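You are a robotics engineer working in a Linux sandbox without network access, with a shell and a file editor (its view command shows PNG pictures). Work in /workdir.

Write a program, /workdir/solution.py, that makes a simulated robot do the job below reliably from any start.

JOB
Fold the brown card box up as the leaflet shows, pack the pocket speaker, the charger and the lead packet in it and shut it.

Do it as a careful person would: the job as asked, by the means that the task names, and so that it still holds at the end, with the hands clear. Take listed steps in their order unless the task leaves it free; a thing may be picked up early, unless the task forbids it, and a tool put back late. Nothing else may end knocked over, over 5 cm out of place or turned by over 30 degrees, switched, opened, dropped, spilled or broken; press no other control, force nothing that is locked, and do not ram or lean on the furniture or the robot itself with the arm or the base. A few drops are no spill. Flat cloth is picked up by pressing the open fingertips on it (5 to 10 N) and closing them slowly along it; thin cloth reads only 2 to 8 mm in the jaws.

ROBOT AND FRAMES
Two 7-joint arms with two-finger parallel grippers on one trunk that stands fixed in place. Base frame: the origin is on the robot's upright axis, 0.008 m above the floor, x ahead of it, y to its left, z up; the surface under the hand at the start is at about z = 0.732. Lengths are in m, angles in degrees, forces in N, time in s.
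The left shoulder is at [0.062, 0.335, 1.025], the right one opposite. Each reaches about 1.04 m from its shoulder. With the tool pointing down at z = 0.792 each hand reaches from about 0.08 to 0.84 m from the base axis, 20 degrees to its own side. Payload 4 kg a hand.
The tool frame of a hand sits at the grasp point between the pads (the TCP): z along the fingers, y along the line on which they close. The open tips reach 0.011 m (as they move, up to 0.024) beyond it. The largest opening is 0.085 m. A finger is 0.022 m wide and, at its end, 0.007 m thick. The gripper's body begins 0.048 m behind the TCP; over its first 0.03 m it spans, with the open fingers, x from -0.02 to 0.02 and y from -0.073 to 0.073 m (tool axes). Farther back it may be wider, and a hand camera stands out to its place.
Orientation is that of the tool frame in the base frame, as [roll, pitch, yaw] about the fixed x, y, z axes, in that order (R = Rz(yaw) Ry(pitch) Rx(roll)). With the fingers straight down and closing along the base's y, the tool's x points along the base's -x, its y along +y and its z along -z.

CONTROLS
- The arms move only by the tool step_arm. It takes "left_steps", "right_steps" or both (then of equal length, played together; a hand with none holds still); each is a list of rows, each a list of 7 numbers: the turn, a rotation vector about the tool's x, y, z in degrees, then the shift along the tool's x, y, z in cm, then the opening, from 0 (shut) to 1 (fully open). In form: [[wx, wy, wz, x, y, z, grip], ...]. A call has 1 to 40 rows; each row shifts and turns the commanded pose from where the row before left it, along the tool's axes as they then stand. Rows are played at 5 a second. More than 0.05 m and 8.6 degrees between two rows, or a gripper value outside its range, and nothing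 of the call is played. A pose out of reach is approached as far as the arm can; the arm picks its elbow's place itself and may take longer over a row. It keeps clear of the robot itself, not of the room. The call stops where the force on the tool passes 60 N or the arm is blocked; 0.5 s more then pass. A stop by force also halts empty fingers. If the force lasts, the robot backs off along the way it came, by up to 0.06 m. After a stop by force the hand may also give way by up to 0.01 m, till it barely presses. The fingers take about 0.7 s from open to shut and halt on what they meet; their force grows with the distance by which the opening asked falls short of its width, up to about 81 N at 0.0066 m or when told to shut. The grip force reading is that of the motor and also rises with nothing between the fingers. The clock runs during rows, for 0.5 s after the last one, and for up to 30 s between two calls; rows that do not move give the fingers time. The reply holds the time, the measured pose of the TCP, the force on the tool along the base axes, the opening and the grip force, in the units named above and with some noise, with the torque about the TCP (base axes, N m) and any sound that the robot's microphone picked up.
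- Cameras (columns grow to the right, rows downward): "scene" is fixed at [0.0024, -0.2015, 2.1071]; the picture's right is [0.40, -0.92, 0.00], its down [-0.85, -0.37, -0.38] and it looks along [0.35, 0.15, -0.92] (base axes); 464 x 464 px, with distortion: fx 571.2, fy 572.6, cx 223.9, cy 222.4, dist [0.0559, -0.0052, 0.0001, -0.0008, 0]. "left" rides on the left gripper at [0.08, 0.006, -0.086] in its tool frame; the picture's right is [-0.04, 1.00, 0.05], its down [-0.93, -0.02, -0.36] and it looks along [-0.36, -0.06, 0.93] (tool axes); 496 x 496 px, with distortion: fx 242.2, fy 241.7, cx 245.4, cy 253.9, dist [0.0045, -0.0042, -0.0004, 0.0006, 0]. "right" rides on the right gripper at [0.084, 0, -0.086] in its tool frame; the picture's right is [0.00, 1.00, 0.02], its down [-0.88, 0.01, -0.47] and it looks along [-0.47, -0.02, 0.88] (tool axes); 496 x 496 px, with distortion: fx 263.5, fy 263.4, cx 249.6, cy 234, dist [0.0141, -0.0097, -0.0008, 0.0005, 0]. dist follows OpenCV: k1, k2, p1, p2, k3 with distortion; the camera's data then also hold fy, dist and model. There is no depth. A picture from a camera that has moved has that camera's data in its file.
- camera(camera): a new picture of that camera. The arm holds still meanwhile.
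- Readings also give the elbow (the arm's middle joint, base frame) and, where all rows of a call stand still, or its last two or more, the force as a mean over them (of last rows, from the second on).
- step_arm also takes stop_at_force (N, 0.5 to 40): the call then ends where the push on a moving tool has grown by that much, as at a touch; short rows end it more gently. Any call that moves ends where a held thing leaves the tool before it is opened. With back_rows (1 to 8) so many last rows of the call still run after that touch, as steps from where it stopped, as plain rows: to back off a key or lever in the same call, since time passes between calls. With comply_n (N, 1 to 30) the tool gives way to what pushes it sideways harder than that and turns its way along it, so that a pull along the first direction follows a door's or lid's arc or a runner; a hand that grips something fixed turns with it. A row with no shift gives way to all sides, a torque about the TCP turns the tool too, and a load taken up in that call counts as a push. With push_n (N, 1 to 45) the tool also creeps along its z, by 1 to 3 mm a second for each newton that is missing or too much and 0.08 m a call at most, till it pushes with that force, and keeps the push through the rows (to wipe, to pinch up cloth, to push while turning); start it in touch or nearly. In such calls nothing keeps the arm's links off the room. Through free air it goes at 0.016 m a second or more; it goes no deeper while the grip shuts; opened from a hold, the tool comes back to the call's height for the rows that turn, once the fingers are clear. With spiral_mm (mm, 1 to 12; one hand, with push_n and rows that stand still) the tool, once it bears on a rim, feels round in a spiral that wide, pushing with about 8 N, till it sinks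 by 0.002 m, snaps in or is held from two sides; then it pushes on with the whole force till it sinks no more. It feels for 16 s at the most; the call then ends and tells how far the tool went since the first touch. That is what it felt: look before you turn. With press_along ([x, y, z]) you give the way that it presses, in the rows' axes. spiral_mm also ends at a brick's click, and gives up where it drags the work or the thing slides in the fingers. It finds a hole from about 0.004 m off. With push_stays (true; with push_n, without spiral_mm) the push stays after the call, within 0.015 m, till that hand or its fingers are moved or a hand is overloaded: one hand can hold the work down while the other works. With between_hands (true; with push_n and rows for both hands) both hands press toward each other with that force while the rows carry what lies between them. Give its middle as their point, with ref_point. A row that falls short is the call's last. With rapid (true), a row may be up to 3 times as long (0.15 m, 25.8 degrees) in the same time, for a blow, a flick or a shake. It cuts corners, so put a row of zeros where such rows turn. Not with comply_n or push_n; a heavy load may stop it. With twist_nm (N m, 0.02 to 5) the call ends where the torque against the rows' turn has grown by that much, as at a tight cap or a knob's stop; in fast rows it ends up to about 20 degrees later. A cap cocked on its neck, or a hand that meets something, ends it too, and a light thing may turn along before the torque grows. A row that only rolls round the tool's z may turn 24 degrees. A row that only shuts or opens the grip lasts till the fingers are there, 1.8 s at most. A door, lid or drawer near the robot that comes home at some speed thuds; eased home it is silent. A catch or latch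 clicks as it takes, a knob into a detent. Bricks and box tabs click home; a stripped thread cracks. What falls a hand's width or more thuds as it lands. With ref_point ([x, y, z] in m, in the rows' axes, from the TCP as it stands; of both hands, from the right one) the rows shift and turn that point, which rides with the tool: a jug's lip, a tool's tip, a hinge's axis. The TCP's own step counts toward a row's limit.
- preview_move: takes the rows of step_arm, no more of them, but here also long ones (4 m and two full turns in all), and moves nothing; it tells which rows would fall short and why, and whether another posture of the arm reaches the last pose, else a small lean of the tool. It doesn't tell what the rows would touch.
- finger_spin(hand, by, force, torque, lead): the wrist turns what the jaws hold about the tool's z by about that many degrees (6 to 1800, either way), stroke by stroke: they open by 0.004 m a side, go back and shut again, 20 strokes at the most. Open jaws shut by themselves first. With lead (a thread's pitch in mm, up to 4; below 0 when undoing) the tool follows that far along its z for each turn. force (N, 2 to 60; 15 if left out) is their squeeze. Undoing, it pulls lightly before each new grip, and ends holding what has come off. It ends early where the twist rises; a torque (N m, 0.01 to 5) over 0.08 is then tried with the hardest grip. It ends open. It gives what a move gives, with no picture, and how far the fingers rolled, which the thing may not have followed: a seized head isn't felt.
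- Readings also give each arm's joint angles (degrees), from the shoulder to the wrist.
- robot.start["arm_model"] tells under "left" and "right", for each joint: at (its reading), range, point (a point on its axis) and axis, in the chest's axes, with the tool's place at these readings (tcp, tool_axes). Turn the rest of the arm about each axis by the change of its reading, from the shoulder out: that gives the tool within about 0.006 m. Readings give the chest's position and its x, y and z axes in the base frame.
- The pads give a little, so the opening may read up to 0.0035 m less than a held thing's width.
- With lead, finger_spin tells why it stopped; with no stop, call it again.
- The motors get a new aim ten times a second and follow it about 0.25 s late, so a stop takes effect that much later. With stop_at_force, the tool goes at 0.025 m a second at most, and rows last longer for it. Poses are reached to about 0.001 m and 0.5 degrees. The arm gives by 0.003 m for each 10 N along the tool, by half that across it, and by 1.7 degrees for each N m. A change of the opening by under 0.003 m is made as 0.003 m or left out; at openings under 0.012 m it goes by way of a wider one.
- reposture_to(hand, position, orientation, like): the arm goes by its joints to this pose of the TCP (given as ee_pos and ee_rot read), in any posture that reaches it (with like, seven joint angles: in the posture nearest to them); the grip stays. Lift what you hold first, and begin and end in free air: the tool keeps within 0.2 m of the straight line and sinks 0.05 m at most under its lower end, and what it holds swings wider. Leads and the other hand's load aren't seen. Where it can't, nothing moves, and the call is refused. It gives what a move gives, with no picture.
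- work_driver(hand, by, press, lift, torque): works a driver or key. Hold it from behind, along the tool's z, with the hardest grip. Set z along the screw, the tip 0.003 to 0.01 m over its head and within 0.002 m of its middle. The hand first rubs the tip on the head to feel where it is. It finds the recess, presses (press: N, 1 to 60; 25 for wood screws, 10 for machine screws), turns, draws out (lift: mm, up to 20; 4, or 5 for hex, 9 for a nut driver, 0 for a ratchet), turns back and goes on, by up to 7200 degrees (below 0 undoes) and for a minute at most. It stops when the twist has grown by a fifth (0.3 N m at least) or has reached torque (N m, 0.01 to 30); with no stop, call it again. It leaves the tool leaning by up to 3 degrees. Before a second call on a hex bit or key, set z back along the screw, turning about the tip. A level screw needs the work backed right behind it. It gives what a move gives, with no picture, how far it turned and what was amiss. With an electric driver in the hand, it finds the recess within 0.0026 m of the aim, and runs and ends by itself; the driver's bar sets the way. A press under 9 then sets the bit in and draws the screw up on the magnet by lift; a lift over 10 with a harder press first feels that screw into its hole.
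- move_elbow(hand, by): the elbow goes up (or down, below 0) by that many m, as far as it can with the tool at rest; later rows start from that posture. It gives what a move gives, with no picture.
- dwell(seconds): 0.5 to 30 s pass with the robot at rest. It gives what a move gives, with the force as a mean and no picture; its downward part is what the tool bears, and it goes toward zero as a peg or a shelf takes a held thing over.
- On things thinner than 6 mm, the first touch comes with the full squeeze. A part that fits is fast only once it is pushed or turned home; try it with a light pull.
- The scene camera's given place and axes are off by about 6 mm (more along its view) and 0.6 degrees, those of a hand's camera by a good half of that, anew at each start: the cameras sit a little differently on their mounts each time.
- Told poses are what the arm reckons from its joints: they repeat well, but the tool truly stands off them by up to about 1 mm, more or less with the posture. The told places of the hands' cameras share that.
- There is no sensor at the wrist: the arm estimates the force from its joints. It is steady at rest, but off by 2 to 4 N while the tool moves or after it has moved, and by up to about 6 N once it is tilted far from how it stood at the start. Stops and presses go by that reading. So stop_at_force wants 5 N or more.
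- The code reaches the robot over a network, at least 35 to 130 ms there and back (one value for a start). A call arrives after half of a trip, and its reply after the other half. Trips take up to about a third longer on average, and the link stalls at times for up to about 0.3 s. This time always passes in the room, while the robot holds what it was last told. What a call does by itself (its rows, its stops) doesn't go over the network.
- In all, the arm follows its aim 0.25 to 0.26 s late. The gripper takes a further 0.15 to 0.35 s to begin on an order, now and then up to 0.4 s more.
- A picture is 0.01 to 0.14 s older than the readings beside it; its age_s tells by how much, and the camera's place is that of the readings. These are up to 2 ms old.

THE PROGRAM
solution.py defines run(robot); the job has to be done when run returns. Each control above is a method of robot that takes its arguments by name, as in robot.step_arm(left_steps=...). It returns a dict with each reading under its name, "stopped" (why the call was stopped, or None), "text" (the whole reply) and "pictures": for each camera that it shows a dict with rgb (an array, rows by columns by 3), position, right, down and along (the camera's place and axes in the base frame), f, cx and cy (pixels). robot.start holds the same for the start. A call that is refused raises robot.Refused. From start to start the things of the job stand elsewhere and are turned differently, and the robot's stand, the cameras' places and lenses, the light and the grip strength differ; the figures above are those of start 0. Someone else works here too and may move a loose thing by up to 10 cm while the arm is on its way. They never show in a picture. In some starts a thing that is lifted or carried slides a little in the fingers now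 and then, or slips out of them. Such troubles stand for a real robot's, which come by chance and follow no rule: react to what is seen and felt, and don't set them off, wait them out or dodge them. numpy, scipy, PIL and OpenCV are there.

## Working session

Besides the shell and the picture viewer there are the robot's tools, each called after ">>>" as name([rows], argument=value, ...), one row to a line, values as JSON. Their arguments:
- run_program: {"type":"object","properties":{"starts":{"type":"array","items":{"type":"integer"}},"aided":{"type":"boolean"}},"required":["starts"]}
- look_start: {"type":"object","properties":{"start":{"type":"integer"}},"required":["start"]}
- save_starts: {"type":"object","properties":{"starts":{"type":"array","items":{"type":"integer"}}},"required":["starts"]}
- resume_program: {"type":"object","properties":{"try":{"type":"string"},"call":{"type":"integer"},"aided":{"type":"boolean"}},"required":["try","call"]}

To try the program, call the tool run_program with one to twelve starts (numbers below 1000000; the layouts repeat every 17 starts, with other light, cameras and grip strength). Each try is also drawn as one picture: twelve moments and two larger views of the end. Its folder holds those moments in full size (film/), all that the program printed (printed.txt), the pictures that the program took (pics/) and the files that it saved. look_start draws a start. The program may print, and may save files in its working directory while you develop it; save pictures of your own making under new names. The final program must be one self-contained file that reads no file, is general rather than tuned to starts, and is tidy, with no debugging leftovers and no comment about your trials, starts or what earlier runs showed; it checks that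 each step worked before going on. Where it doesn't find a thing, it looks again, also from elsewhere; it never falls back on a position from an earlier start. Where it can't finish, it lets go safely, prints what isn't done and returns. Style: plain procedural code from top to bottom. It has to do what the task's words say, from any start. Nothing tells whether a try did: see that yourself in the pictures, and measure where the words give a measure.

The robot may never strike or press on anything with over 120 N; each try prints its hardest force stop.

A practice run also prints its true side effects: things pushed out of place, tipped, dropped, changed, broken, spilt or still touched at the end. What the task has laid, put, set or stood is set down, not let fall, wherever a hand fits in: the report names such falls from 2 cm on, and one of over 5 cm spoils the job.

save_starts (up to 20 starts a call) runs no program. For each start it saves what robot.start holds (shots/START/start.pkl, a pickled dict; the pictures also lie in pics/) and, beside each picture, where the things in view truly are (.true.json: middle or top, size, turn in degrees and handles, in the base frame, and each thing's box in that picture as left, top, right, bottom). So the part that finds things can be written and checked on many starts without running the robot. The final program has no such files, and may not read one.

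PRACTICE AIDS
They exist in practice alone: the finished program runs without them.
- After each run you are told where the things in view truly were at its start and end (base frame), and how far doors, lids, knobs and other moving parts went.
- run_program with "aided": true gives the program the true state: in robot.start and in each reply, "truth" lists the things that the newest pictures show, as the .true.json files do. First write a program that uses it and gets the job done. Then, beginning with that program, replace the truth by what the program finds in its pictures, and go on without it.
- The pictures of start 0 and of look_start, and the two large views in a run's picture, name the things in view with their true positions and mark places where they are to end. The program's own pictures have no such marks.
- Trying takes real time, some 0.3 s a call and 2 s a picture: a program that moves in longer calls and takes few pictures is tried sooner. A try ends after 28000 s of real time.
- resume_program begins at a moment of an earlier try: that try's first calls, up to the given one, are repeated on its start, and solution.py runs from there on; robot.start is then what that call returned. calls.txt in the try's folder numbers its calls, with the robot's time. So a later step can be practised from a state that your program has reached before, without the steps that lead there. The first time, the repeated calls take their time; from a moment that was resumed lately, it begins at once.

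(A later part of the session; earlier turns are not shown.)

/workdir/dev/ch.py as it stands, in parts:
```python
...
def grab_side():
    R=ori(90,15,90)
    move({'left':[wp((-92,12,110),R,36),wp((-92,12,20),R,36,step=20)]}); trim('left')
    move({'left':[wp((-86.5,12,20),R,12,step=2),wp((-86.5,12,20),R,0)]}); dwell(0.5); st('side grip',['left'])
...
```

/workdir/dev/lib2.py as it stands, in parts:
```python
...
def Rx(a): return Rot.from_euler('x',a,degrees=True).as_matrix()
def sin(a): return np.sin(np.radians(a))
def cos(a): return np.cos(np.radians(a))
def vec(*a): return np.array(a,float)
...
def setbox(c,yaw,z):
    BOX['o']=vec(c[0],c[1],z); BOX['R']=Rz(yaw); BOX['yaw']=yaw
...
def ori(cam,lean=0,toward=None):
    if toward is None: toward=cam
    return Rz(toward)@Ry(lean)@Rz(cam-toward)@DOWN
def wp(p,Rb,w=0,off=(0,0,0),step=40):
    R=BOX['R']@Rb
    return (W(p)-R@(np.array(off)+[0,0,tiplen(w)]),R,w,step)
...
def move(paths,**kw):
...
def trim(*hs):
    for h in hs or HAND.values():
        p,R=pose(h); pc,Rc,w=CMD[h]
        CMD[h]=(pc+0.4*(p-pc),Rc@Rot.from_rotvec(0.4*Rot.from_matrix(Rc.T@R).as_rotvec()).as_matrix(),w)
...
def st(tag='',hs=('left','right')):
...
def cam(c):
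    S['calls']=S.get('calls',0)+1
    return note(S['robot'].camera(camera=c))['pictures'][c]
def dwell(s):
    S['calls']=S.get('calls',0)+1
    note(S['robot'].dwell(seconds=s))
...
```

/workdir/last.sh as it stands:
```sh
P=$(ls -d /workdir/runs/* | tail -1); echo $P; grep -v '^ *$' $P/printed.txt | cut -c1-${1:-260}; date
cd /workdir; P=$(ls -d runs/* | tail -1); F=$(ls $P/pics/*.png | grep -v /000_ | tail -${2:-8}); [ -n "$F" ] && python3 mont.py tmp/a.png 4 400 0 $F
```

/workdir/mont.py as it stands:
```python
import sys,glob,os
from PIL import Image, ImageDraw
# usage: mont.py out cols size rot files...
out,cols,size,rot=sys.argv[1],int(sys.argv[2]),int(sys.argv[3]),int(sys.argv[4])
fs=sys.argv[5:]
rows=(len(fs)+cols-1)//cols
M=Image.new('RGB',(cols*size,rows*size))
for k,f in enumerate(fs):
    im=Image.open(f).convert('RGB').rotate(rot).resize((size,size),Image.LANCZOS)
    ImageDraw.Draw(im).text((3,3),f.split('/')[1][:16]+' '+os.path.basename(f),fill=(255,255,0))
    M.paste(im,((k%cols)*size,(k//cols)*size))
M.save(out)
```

View /workdir/tmp/lay0.png

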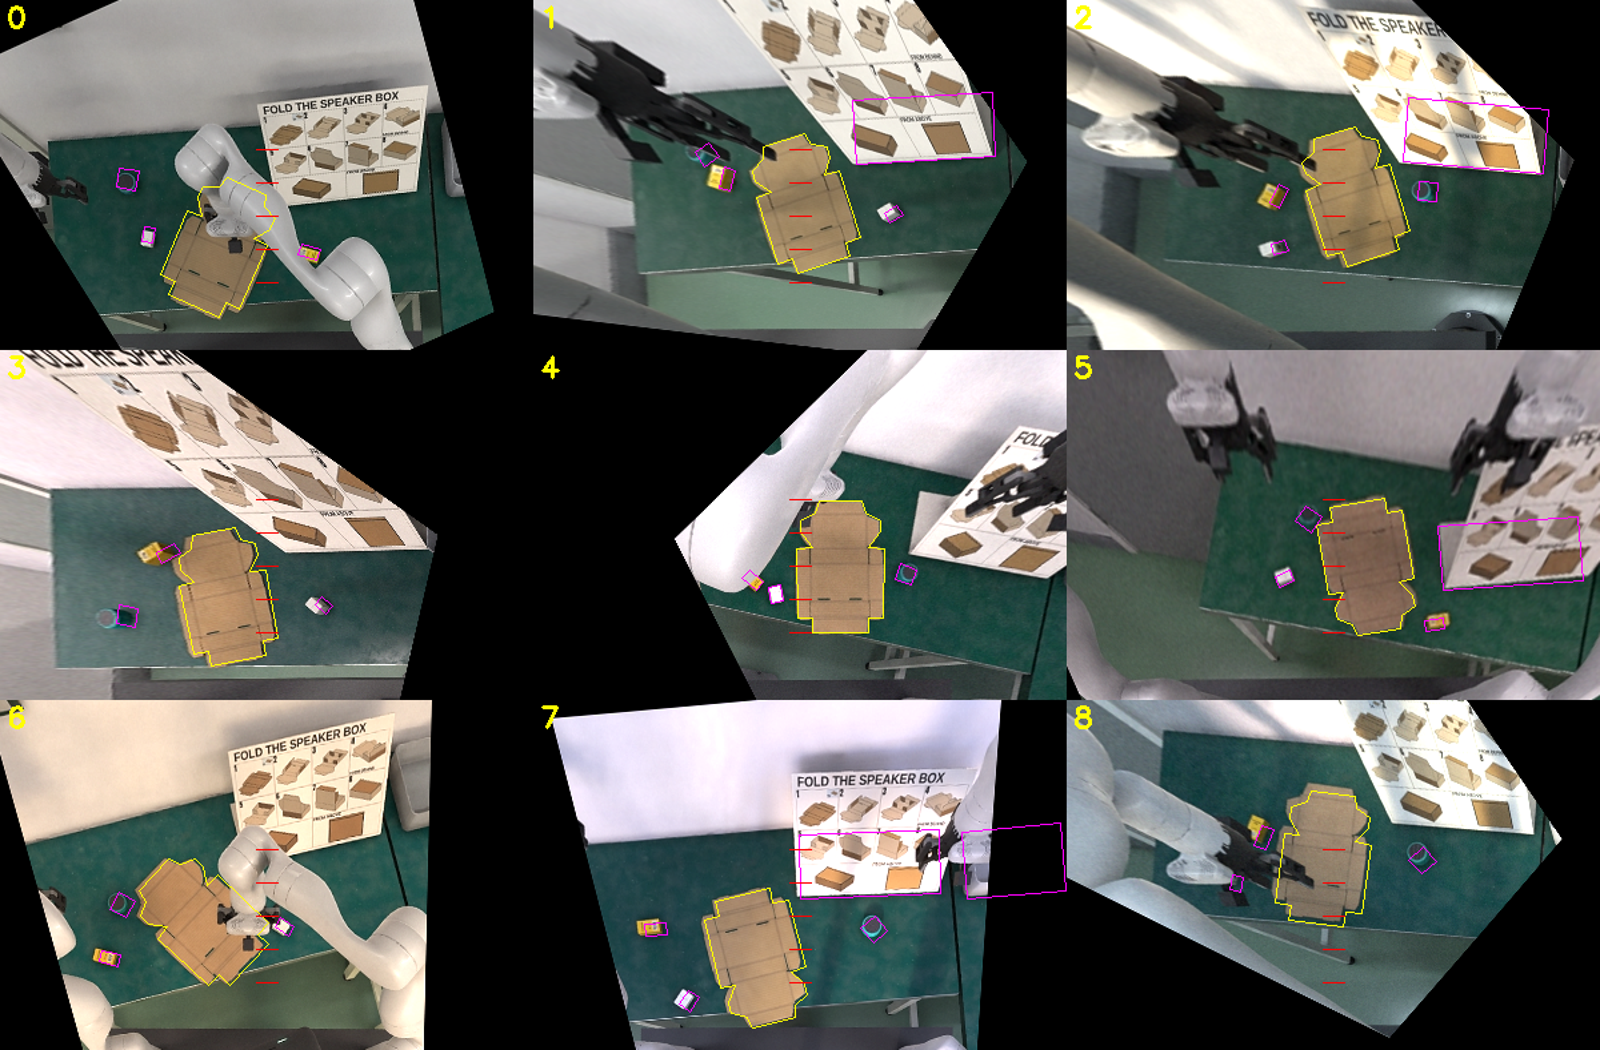

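View /workdir/tmp/lay1.png

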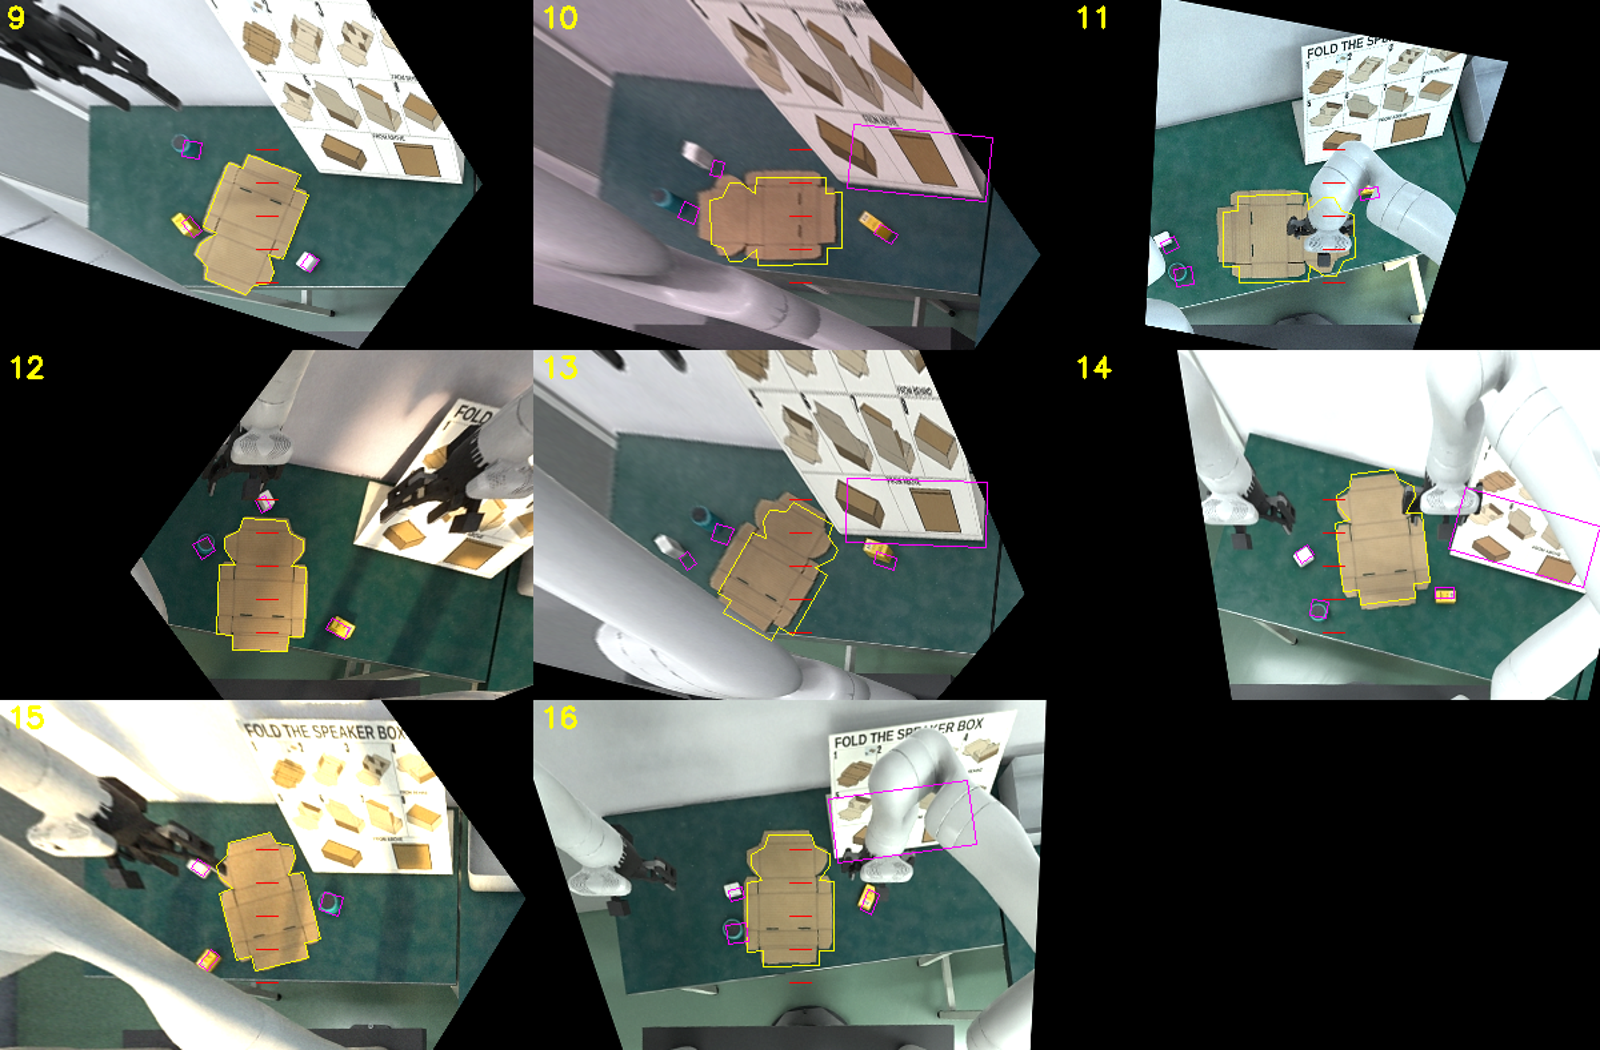

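```bash
cd /workdir; cat >> dev/ch.py <<'E'
TIP=np.array([(a*x,b*y,z) for x,y,z in ((11,4.5,0),(11,7,-3),(8,13,-7)) for a in (1,-1) for b in (1,-1)])
def touch(c,n,R,gap=0,step=10):
    V=TIP@R.T; d=-V@n; w=np.exp((d-d.max())/2); v=w@V/w.sum()
    return wp(c-(v-(v@n)*n)+n*(d.max()+1.5+gap),R,step=step)
def sweep(c,d0,d1,r,a,R,gap=0,step=10):
    d0=vec(*d0); d1=vec(*d1)
    return touch(vec(*c)+r*(d0*cos(a)+d1*sin(a)),d0*sin(a)-d1*cos(a),R,gap,step)
def shifted(q,d,w=None,step=40): return (q[0]+BOX['R']@vec(*d),q[1],q[2] if w is None else w,step)
def back_up():
    def tray(t,p): return vec(0,-58,t/4)+Rx(t)@(vec(*p)-vec(0,-58,0))
    def left(t): return wp(tray(t,(-86.5,12,20)),Rx(t)@ori(90,15,90),0,step=15)
    def right(t,b,x=58,w=0,step=15): return wp(tray(t,vec(x,56.5,1.5)+Rx(b)@vec(0,84,0)),Rx(t+b)@ori(90,90,0),w,step=step)
    move({'right':[wp((170,30,170),ori(90,30,0),40),right(40,0,150,40,40)]}); trim('right'); st('ready')
    move({'left':[left(t) for t in range(0,41,8)]}); st('tilted'); cam('right')
    move({'right':[right(40,0,58,40),right(40,0,58,0)]}); dwell(0.5); st('lid grip')
    move({'left':[left(40*(1-u)) for u in np.linspace(0,1,13)],'right':[right(40*(1-u),90*u) for u in np.linspace(0,1,13)]}); st('back up'); cam('right')
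    move({'left':[shifted(left(0),(0,0,0),30),shifted(left(0),(0,-5,35),30),wp((-150,0,90),ori(90),30)]}); st('let go')
def wings_flap():
    h='left'; R=ori(90,12,-90)
    wl=lambda a,gap=0,step=10: sweep((-81.9,56.5,112),(-1,0,0),(0,-1,0),29,a,R,gap,step)
    move({h:[wp((-150,95,112),R),wl(0,10,25)]}); trim(h); st('behind',[h])
    move({h:[wl(a) for a in [*range(0,160,15),165]]}); st('wing'); dwell(6); cam(h); st('held')
    def lead(y,z,yaw,lean,w=85,step=8): return wp((-25,y,z),ori(90+yaw,lean,180+yaw),w,(0,w/2,0),step)
    move({h:[wl(140,3),wl(110,5),wl(80,8),wp((-140,30,200),R,40),lead(85,215,0,20,step=40),lead(85,176,0,20,step=20)]}); trim(h); st('behind'); cam(h)
    move({h:[lead(*p) for p in ((66,177,0,20),(50,175,0,20),(38,165,0,20),(20,149,0,18))]}); st('flap')
    move({h:[lead(*p) for p in ((20,135,-15,12),(24,126,-45,8),(36,121,-90,0))]}); st('swing')
    move({h:[lead(y,121,-90,0,w,3) for y,w in ((38,30),(45,16),(52,4))]}); dwell(1); st('pinch'); cam(h)
    h='right'; R=Rx(90)@ori(90,90,0)
    wr=lambda a,gap=0,step=10: sweep((81.9,56.5,110),(1,0,0),(0,-1,0),29,a,R,gap,step)
    move({h:[wp((58,56.5,85.5),R,30),wp((135,56.5,95),R,30),wp((135,85,110),R,0),wr(0,10,20)]}); trim(h); st('behind')
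    move({h:[wr(a) for a in [*range(0,160,15),165]]}); st('wing'); dwell(6); cam('left'); st('held')
    move({h:[wr(140,3),wr(110,5),wr(80,8),wp((170,20,130),R)]}); st('done')
    move({'left':[wp((-25,75,121),ori(0),70,step=4),wp((-25,80,200),ori(0),70)]}); st('free'); cam('left'); cam('scene')
E
cat dev/lib2.py dev/ch.py > solution.py; cat >> solution.py <<'E'
def main():
    setbox((477,12),-87,748.7)
    grab_side(); back_up(); wings_flap()
E
```

```text
(no output)
```

>>> resume_program(try="021_start1", call=99, aided=true)

```text
start 1: the program ran to its end; ended at 262 s after 30 calls; force stops 0; side effects: none; picture: runs/023_start1/film.png
truly, at the start (base frame, m): brown card box middle [0.501, -0.023, 0.75], turned -72.0 degrees; pocket speaker middle [0.687, 0.281, 0.759], turned -144.0 degrees; brown card box inside top [0.503, -0.022, 0.752], turned -72.0 degrees; charger middle [0.509, -0.279, 0.759], turned -149.0 degrees; lead packet middle [0.613, 0.22, 0.759], turned 75.0 degrees; brown card box right front ear middle [0.457, -0.152, 0.75], turned to -0.0 degrees (shut 90.0, open 0.0); brown card box right side middle [0.535, -0.127, 0.75], turned to 0.0 degrees (shut 90.0, open 0.0); brown card box right back ear middle [0.609, -0.102, 0.75], turned to 0.0 degrees (shut 90.0, open 0.0); brown card box front wall middle [0.426, -0.047, 0.75], turned to -0.0 degrees (shut 90.0, open 0.0); brown card box wall top middle [0.401, -0.055, 0.75], turned to -0.0 degrees (shut 90.0, open 0.0); brown card box inner wall middle [0.377, -0.063, 0.75], turned to -0.0 degrees (shut 90.0, open 0.0); brown card box back wall middle [0.576, 0.001, 0.75], turned to -0.0 degrees (shut 90.0, open 0.0); brown card box right lid wing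 middle [0.679, -0.068, 0.75], turned to 0.0 degrees (shut 90.0, open 0.0); leaflet middle [0.766, -0.371, 0.882], turned -87.0 degrees; brown card box lid middle [0.647, 0.024, 0.75], turned to -0.0 degrees (shut 90.0, open 0.0); brown card box left back ear middle [0.542, 0.105, 0.75], turned to 0.0 degrees (shut 90.0, open 0.0)
truly, at the end (base frame, m): brown card box middle [0.445, 0.013, 0.751], turned -88.0 degrees; pocket speaker middle [0.687, 0.281, 0.759], turned -144.0 degrees; brown card box inside top [0.446, 0.013, 0.752], turned -88.0 degrees; charger middle [0.509, -0.279, 0.759], turned -149.0 degrees; lead packet middle [0.613, 0.22, 0.759], turned 75.0 degrees; brown card box lid flap middle [0.569, 0.018, 0.848], turned to 104.0 degrees (shut 90.0, open 0.0); brown card box right lid wing middle [0.556, -0.065, 0.807], turned to 88.0 degrees (shut 90.0, open 0.0); brown card box right side middle [0.448, -0.074, 0.773], turned to 88.7 degrees (shut 90.0, open 0.0); brown card box lid middle [0.567, 0.018, 0.798], turned to 67.7 degrees (shut 90.0, open 0.0); brown card box right back ear middle [0.5, -0.046, 0.774], turned to 90.5 degrees (shut 90.0, open 0.0); brown card box left lid wing middle [0.576, 0.11, 0.795], turned to -53.9 degrees (shut 90.0, open 0.0); brown card box left back ear middle [0.495, 0.077, 0.774], turned to 90.2 degrees (shut 90.0, open 0.0); brown card box right front ear middle [0.394, -0.047, 0.774], turned to 89.6 degrees (shut 90.0, open 0.0); brown card box back wall middle [0.524, 0.016, 0.751], turned to -1.0 degrees (shut 90.0, open 0.0); brown card box left side middle [0.441, 0.1, 0.773], turned to 88.6 degrees (shut 90.0, open 0.0); brown card box wall top middle [0.391, 0.011, 0.796], turned to 80.9 degrees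 (shut 90.0, open 0.0)
truly, parts that move: brown card box right front ear turns from 90 (shut) to 0 (open) degrees: -0 at the start, -0 to 89.6 on the way, 89.6 at the end; brown card box right side turns from 90 (shut) to 0 (open) degrees: 0 at the start, 0 to 88.7 on the way, 88.7 at the end; brown card box right back ear turns from 90 (shut) to 0 (open) degrees: 0 at the start, 0 to 91.1 on the way, 90.5 at the end; brown card box front wall turns from 90 (shut) to 0 (open) degrees: -0 at the start, -0 to 89.4 on the way, 89.4 at the end; brown card box wall top turns from 90 (shut) to 0 (open) degrees: -0 at the start, -0 to 80.9 on the way, 80.9 at the end; brown card box inner wall turns from 90 (shut) to 0 (open) degrees: -0 at the start, -0 to 98.1 on the way, 98.1 at the end; brown card box back wall turns from 90 (shut) to 0 (open) degrees: -0 at the start, -1 to 32.5 on the way, -1 at the end; brown card box right lid wing turns from 90 (shut) to 0 (open) degrees: 0 at the start, -20.2 to 149.7 on the way, 88 at the end
```

```bash
cd /workdir; bash last.sh 290 8
```

```text
/workdir/runs/023_start1
  3  202.1 side grip  L[-85.8 12.4 20.4] e[-0.8 -0.4 -0.5] F[-0.4 -1.6 -0.4] w2.9/72 | RS89 LS91 RFE90 LFE90 RBE91 LBE90 FW89 WT81 IW98 box[0.1 1.0 2.3] -87.0 t0
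  4  206.9 ready      L[-85.8 12.5 20.3] e[-0.8 -0.5 -0.4] F[-2.5 -1.6 -0.6] w2.9/71 R[149.9 93.9 138.5] e[0.1 -0.6 0.1] F[0.6 -2.5 5.3] w40.3/0 | LS91 RFE90 LFE90 RBE91 LBE90 FW89 WT81 IW98 box[0.1 1.0 2.3] -87.0 t0
  5  208.8 tilted     L[-86.3 -17.1 70.9] e[-0.2 -0.1 -0.7] F[-2.9 -1.2 0.0] w2.9/72 R[149.7 93.5 138.4] e[0.3 -0.2 0.2] F[0.5 -2.4 4.9] w40.3/0 | LS91 RFE90 LFE90 RBE91 LBE90 FW89 WT81 IW98 box[-0.7 -14.0 49.3] -87.0 t40
  8  212.6 lid grip   L[-86.3 -17.0 70.8] e[-0.3 -0.2 -0.6] F[-1.6 -1.4 1.1] w2.9/72 R[57.2 93.2 138.4] e[0.6 -0.1 0.3] F[0.6 -2.6 5.3] w2.9/72 | LS90 LFE90 RBE91 LBE90 FW89 WT81 IW98 box[-0.7 -13.0 48.3] -87.0 t40
  9  215.8 back up    L[-82.6 5.6 26.9] e[-4.1 8.2 -7.5] F[-4.4 -23.3 18.0] w3.5/72 R[68.6 83.9 79.2] e[-10.8 -25.3 5.2] F[4.9 19.0 6.2] w9.0/78 | LS92 LFE90 RBE91 LBE90 FW89 WT81 IW98 BW32 LID34 RW-2 box[2.3 -13.1 9.3] -94.0 t5
 11  217.6 let go     L[-126.4 -2.2 91.2] e[-22.6 2.3 -1.0] F[31.2 -5.2 -4.6] w32.0/15 R[39.2 51.4 88.5] e[18.7 5.8 -2.5] F[-30.3 -1.0 6.5] w3.8/73 | RS89 LS88 LFE90 RBE90 LBE89 WT81 BW12 LID83 RW-6 box[-27.4 -44.6 50.3] -92.0 t5
 12  219.2 behind     L[-102.2 70.8 108.9] e[-5.0 4.8 1.5] F[6.4 -14.0 0.0] w5.8/75 | RS89 LS88 LFE90 RBE90 LBE89 WT81 BW5 LID106 RW-20 box[-33.2 -2.3 78.3] -108.0 t19
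 13  222.3 wing       L[-75.1 32.4 101.5] e[15.1 3.7 5.9] F[-19.3 -15.1 -0.3] w3.5/72 R[72.3 70.2 86.6] e[-14.4 -12.7 -1.0] F[16.6 8.4 6.0] w3.2/72 | RS89 LS92 LFE90 RBE90 LBE89 WT81 BW24 LID94 RW-2 box[7.9 -21.4 74.3] -90.0 t26
 15  228.9 held       L[-75.3 32.8 101.8] e[15.3 3.3 5.6] F[-19.3 -14.4 -0.1] w3.5/72 R[72.2 69.9 86.7] e[-14.3 -12.3 -1.1] F[16.4 8.0 6.0] w3.2/72 | RS89 LS92 RBE90 LBE89 WT81 IW98 BW25 LID94 RW-2 box[6.9 -21.4 75.3] -90.0 t27
 16  232.5 behind     L[-68.2 88.6 161.9] e[1.9 -2.1 -0.2] F[-0.8 -1.2 1.4] w85.1/0 R[57.8 56.7 85.2] e[0.0 -0.3 0.3] F[0.9 -1.6 4.2] w2.9/73 | RS89 RBE91 LBE91 FW89 WT81 IW98 BW1 LID73 LW-1 box[-1.1 -41.0 18.3] -87.0 t16
 18  235.3 flap       L[-67.2 25.5 138.3] e[1.8 -5.3 -2.4] F[-1.5 2.6 5.1] w85.1/1 R[56.8 53.8 83.4] e[1.1 2.2 1.9] F[0.2 -5.5 5.2] w3.2/72 | RS89 LS88 LFE90 RBE91 LBE91 IW98 BW1 LID75 LW-1 FL84 box[1.6 -46.1 18.3] -85.0 t15
 19  238.3 swing      L[-29.9 77.9 120.1] e[4.8 0.6 1.0] F[-7.3 -8.5 0.6] w85.1/0 R[63.1 63.6 86.1] e[-5.2 -6.5 -0.4] F[7.0 3.7 5.0] w3.2/72 | RS89 LS88 RBE91 LBE91 WT81 IW98 BW2 LID71 RW-2 LW-54 FL121 box[0.3 -32.1 18.3] -89.0 t17
 21  243.2 pinch      L[-30.3 55.1 118.7] e[5.0 -0.7 3.1] F[-6.6 -6.9 -0.4] w31.4/64 R[62.5 62.8 88.8] e[-4.7 -5.7 -2.9] F[2.6 1.3 9.2] w3.2/72 | RS89 LS89 RBE91 LBE91 WT81 IW98 BW2 LID68 RW-2 LW-54 FL133 box[-0.7 -33.0 19.3] -89.0 t18
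 23  247.0 behind     L[-26.9 56.8 121.9] e[1.9 -2.7 -1.0] F[0.2 -0.4 -0.9] w8.0/65 R[103.7 81.3 109.4] e[0.3 -0.2 0.4] F[2.5 -2.3 5.2] w0.0/62 | RS89 LS89 RBE90 LBE90 WT81 IW98 LID69 RW-4 LW-54 FL172 box[-4.9 -36.8 29.3] -87.0 t21
 24  250.2 wing       L[-30.2 59.7 121.3] e[5.0 -5.5 -0.4] F[-3.6 -0.3 -0.3] w8.0/64 R[48.7 34.0 110.1] e[-0.6 0.7 -0.1] F[4.2 -4.5 5.2] w0.0/62 | RS89 LS89 RFE90 RBE90 LBE90 WT81 LID70 RW150 LW-54 FL172 box[-8.8 -34.6 29.3] -87.0 t20
 26  256.7 held       L[-30.2 59.4 121.4] e[5.0 -5.2 -0.5] F[-3.5 -0.6 -0.5] w8.0/64 R[48.7 34.4 110.2] e[-0.7 0.3 -0.2] F[4.3 -4.4 5.5] w0.0/62 | RS89 LS89 RFE90 RBE90 LBE90 WT81 LID70 RW150 LW-54 FL172 box[-7.8 -34.6 29.3] -86.0 t20
 27  259.1 done       L[-26.9 56.9 121.3] e[1.9 -2.8 -0.4] F[-3.8 -3.2 1.0] w8.0/64 R[169.8 19.7 130.2] e[0.2 0.3 -0.2] F[1.4 -1.4 4.8] w0.0/62 | RS89 LS89 RBE90 LBE90 WT81 IW98 LID69 RW88 LW-54 FL172 box[-4.9 -36.8 29.3] -87.0 t21
 28  262.1 free       L[-26.9 82.0 200.7] e[1.8 -1.9 -0.5] F[-1.2 -1.0 0.2] w70.7/0 R[169.8 20.0 130.1] e[0.2 0.0 -0.1] F[1.2 -1.6 4.6] w0.0/62 | RS89 LS89 RFE90 RBE90 LBE90 WT81 BW-1 LID68 RW88 LW-54 FL104 box[-2.7 -31.9 2.3] -88.0 t0
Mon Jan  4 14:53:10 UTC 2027
```

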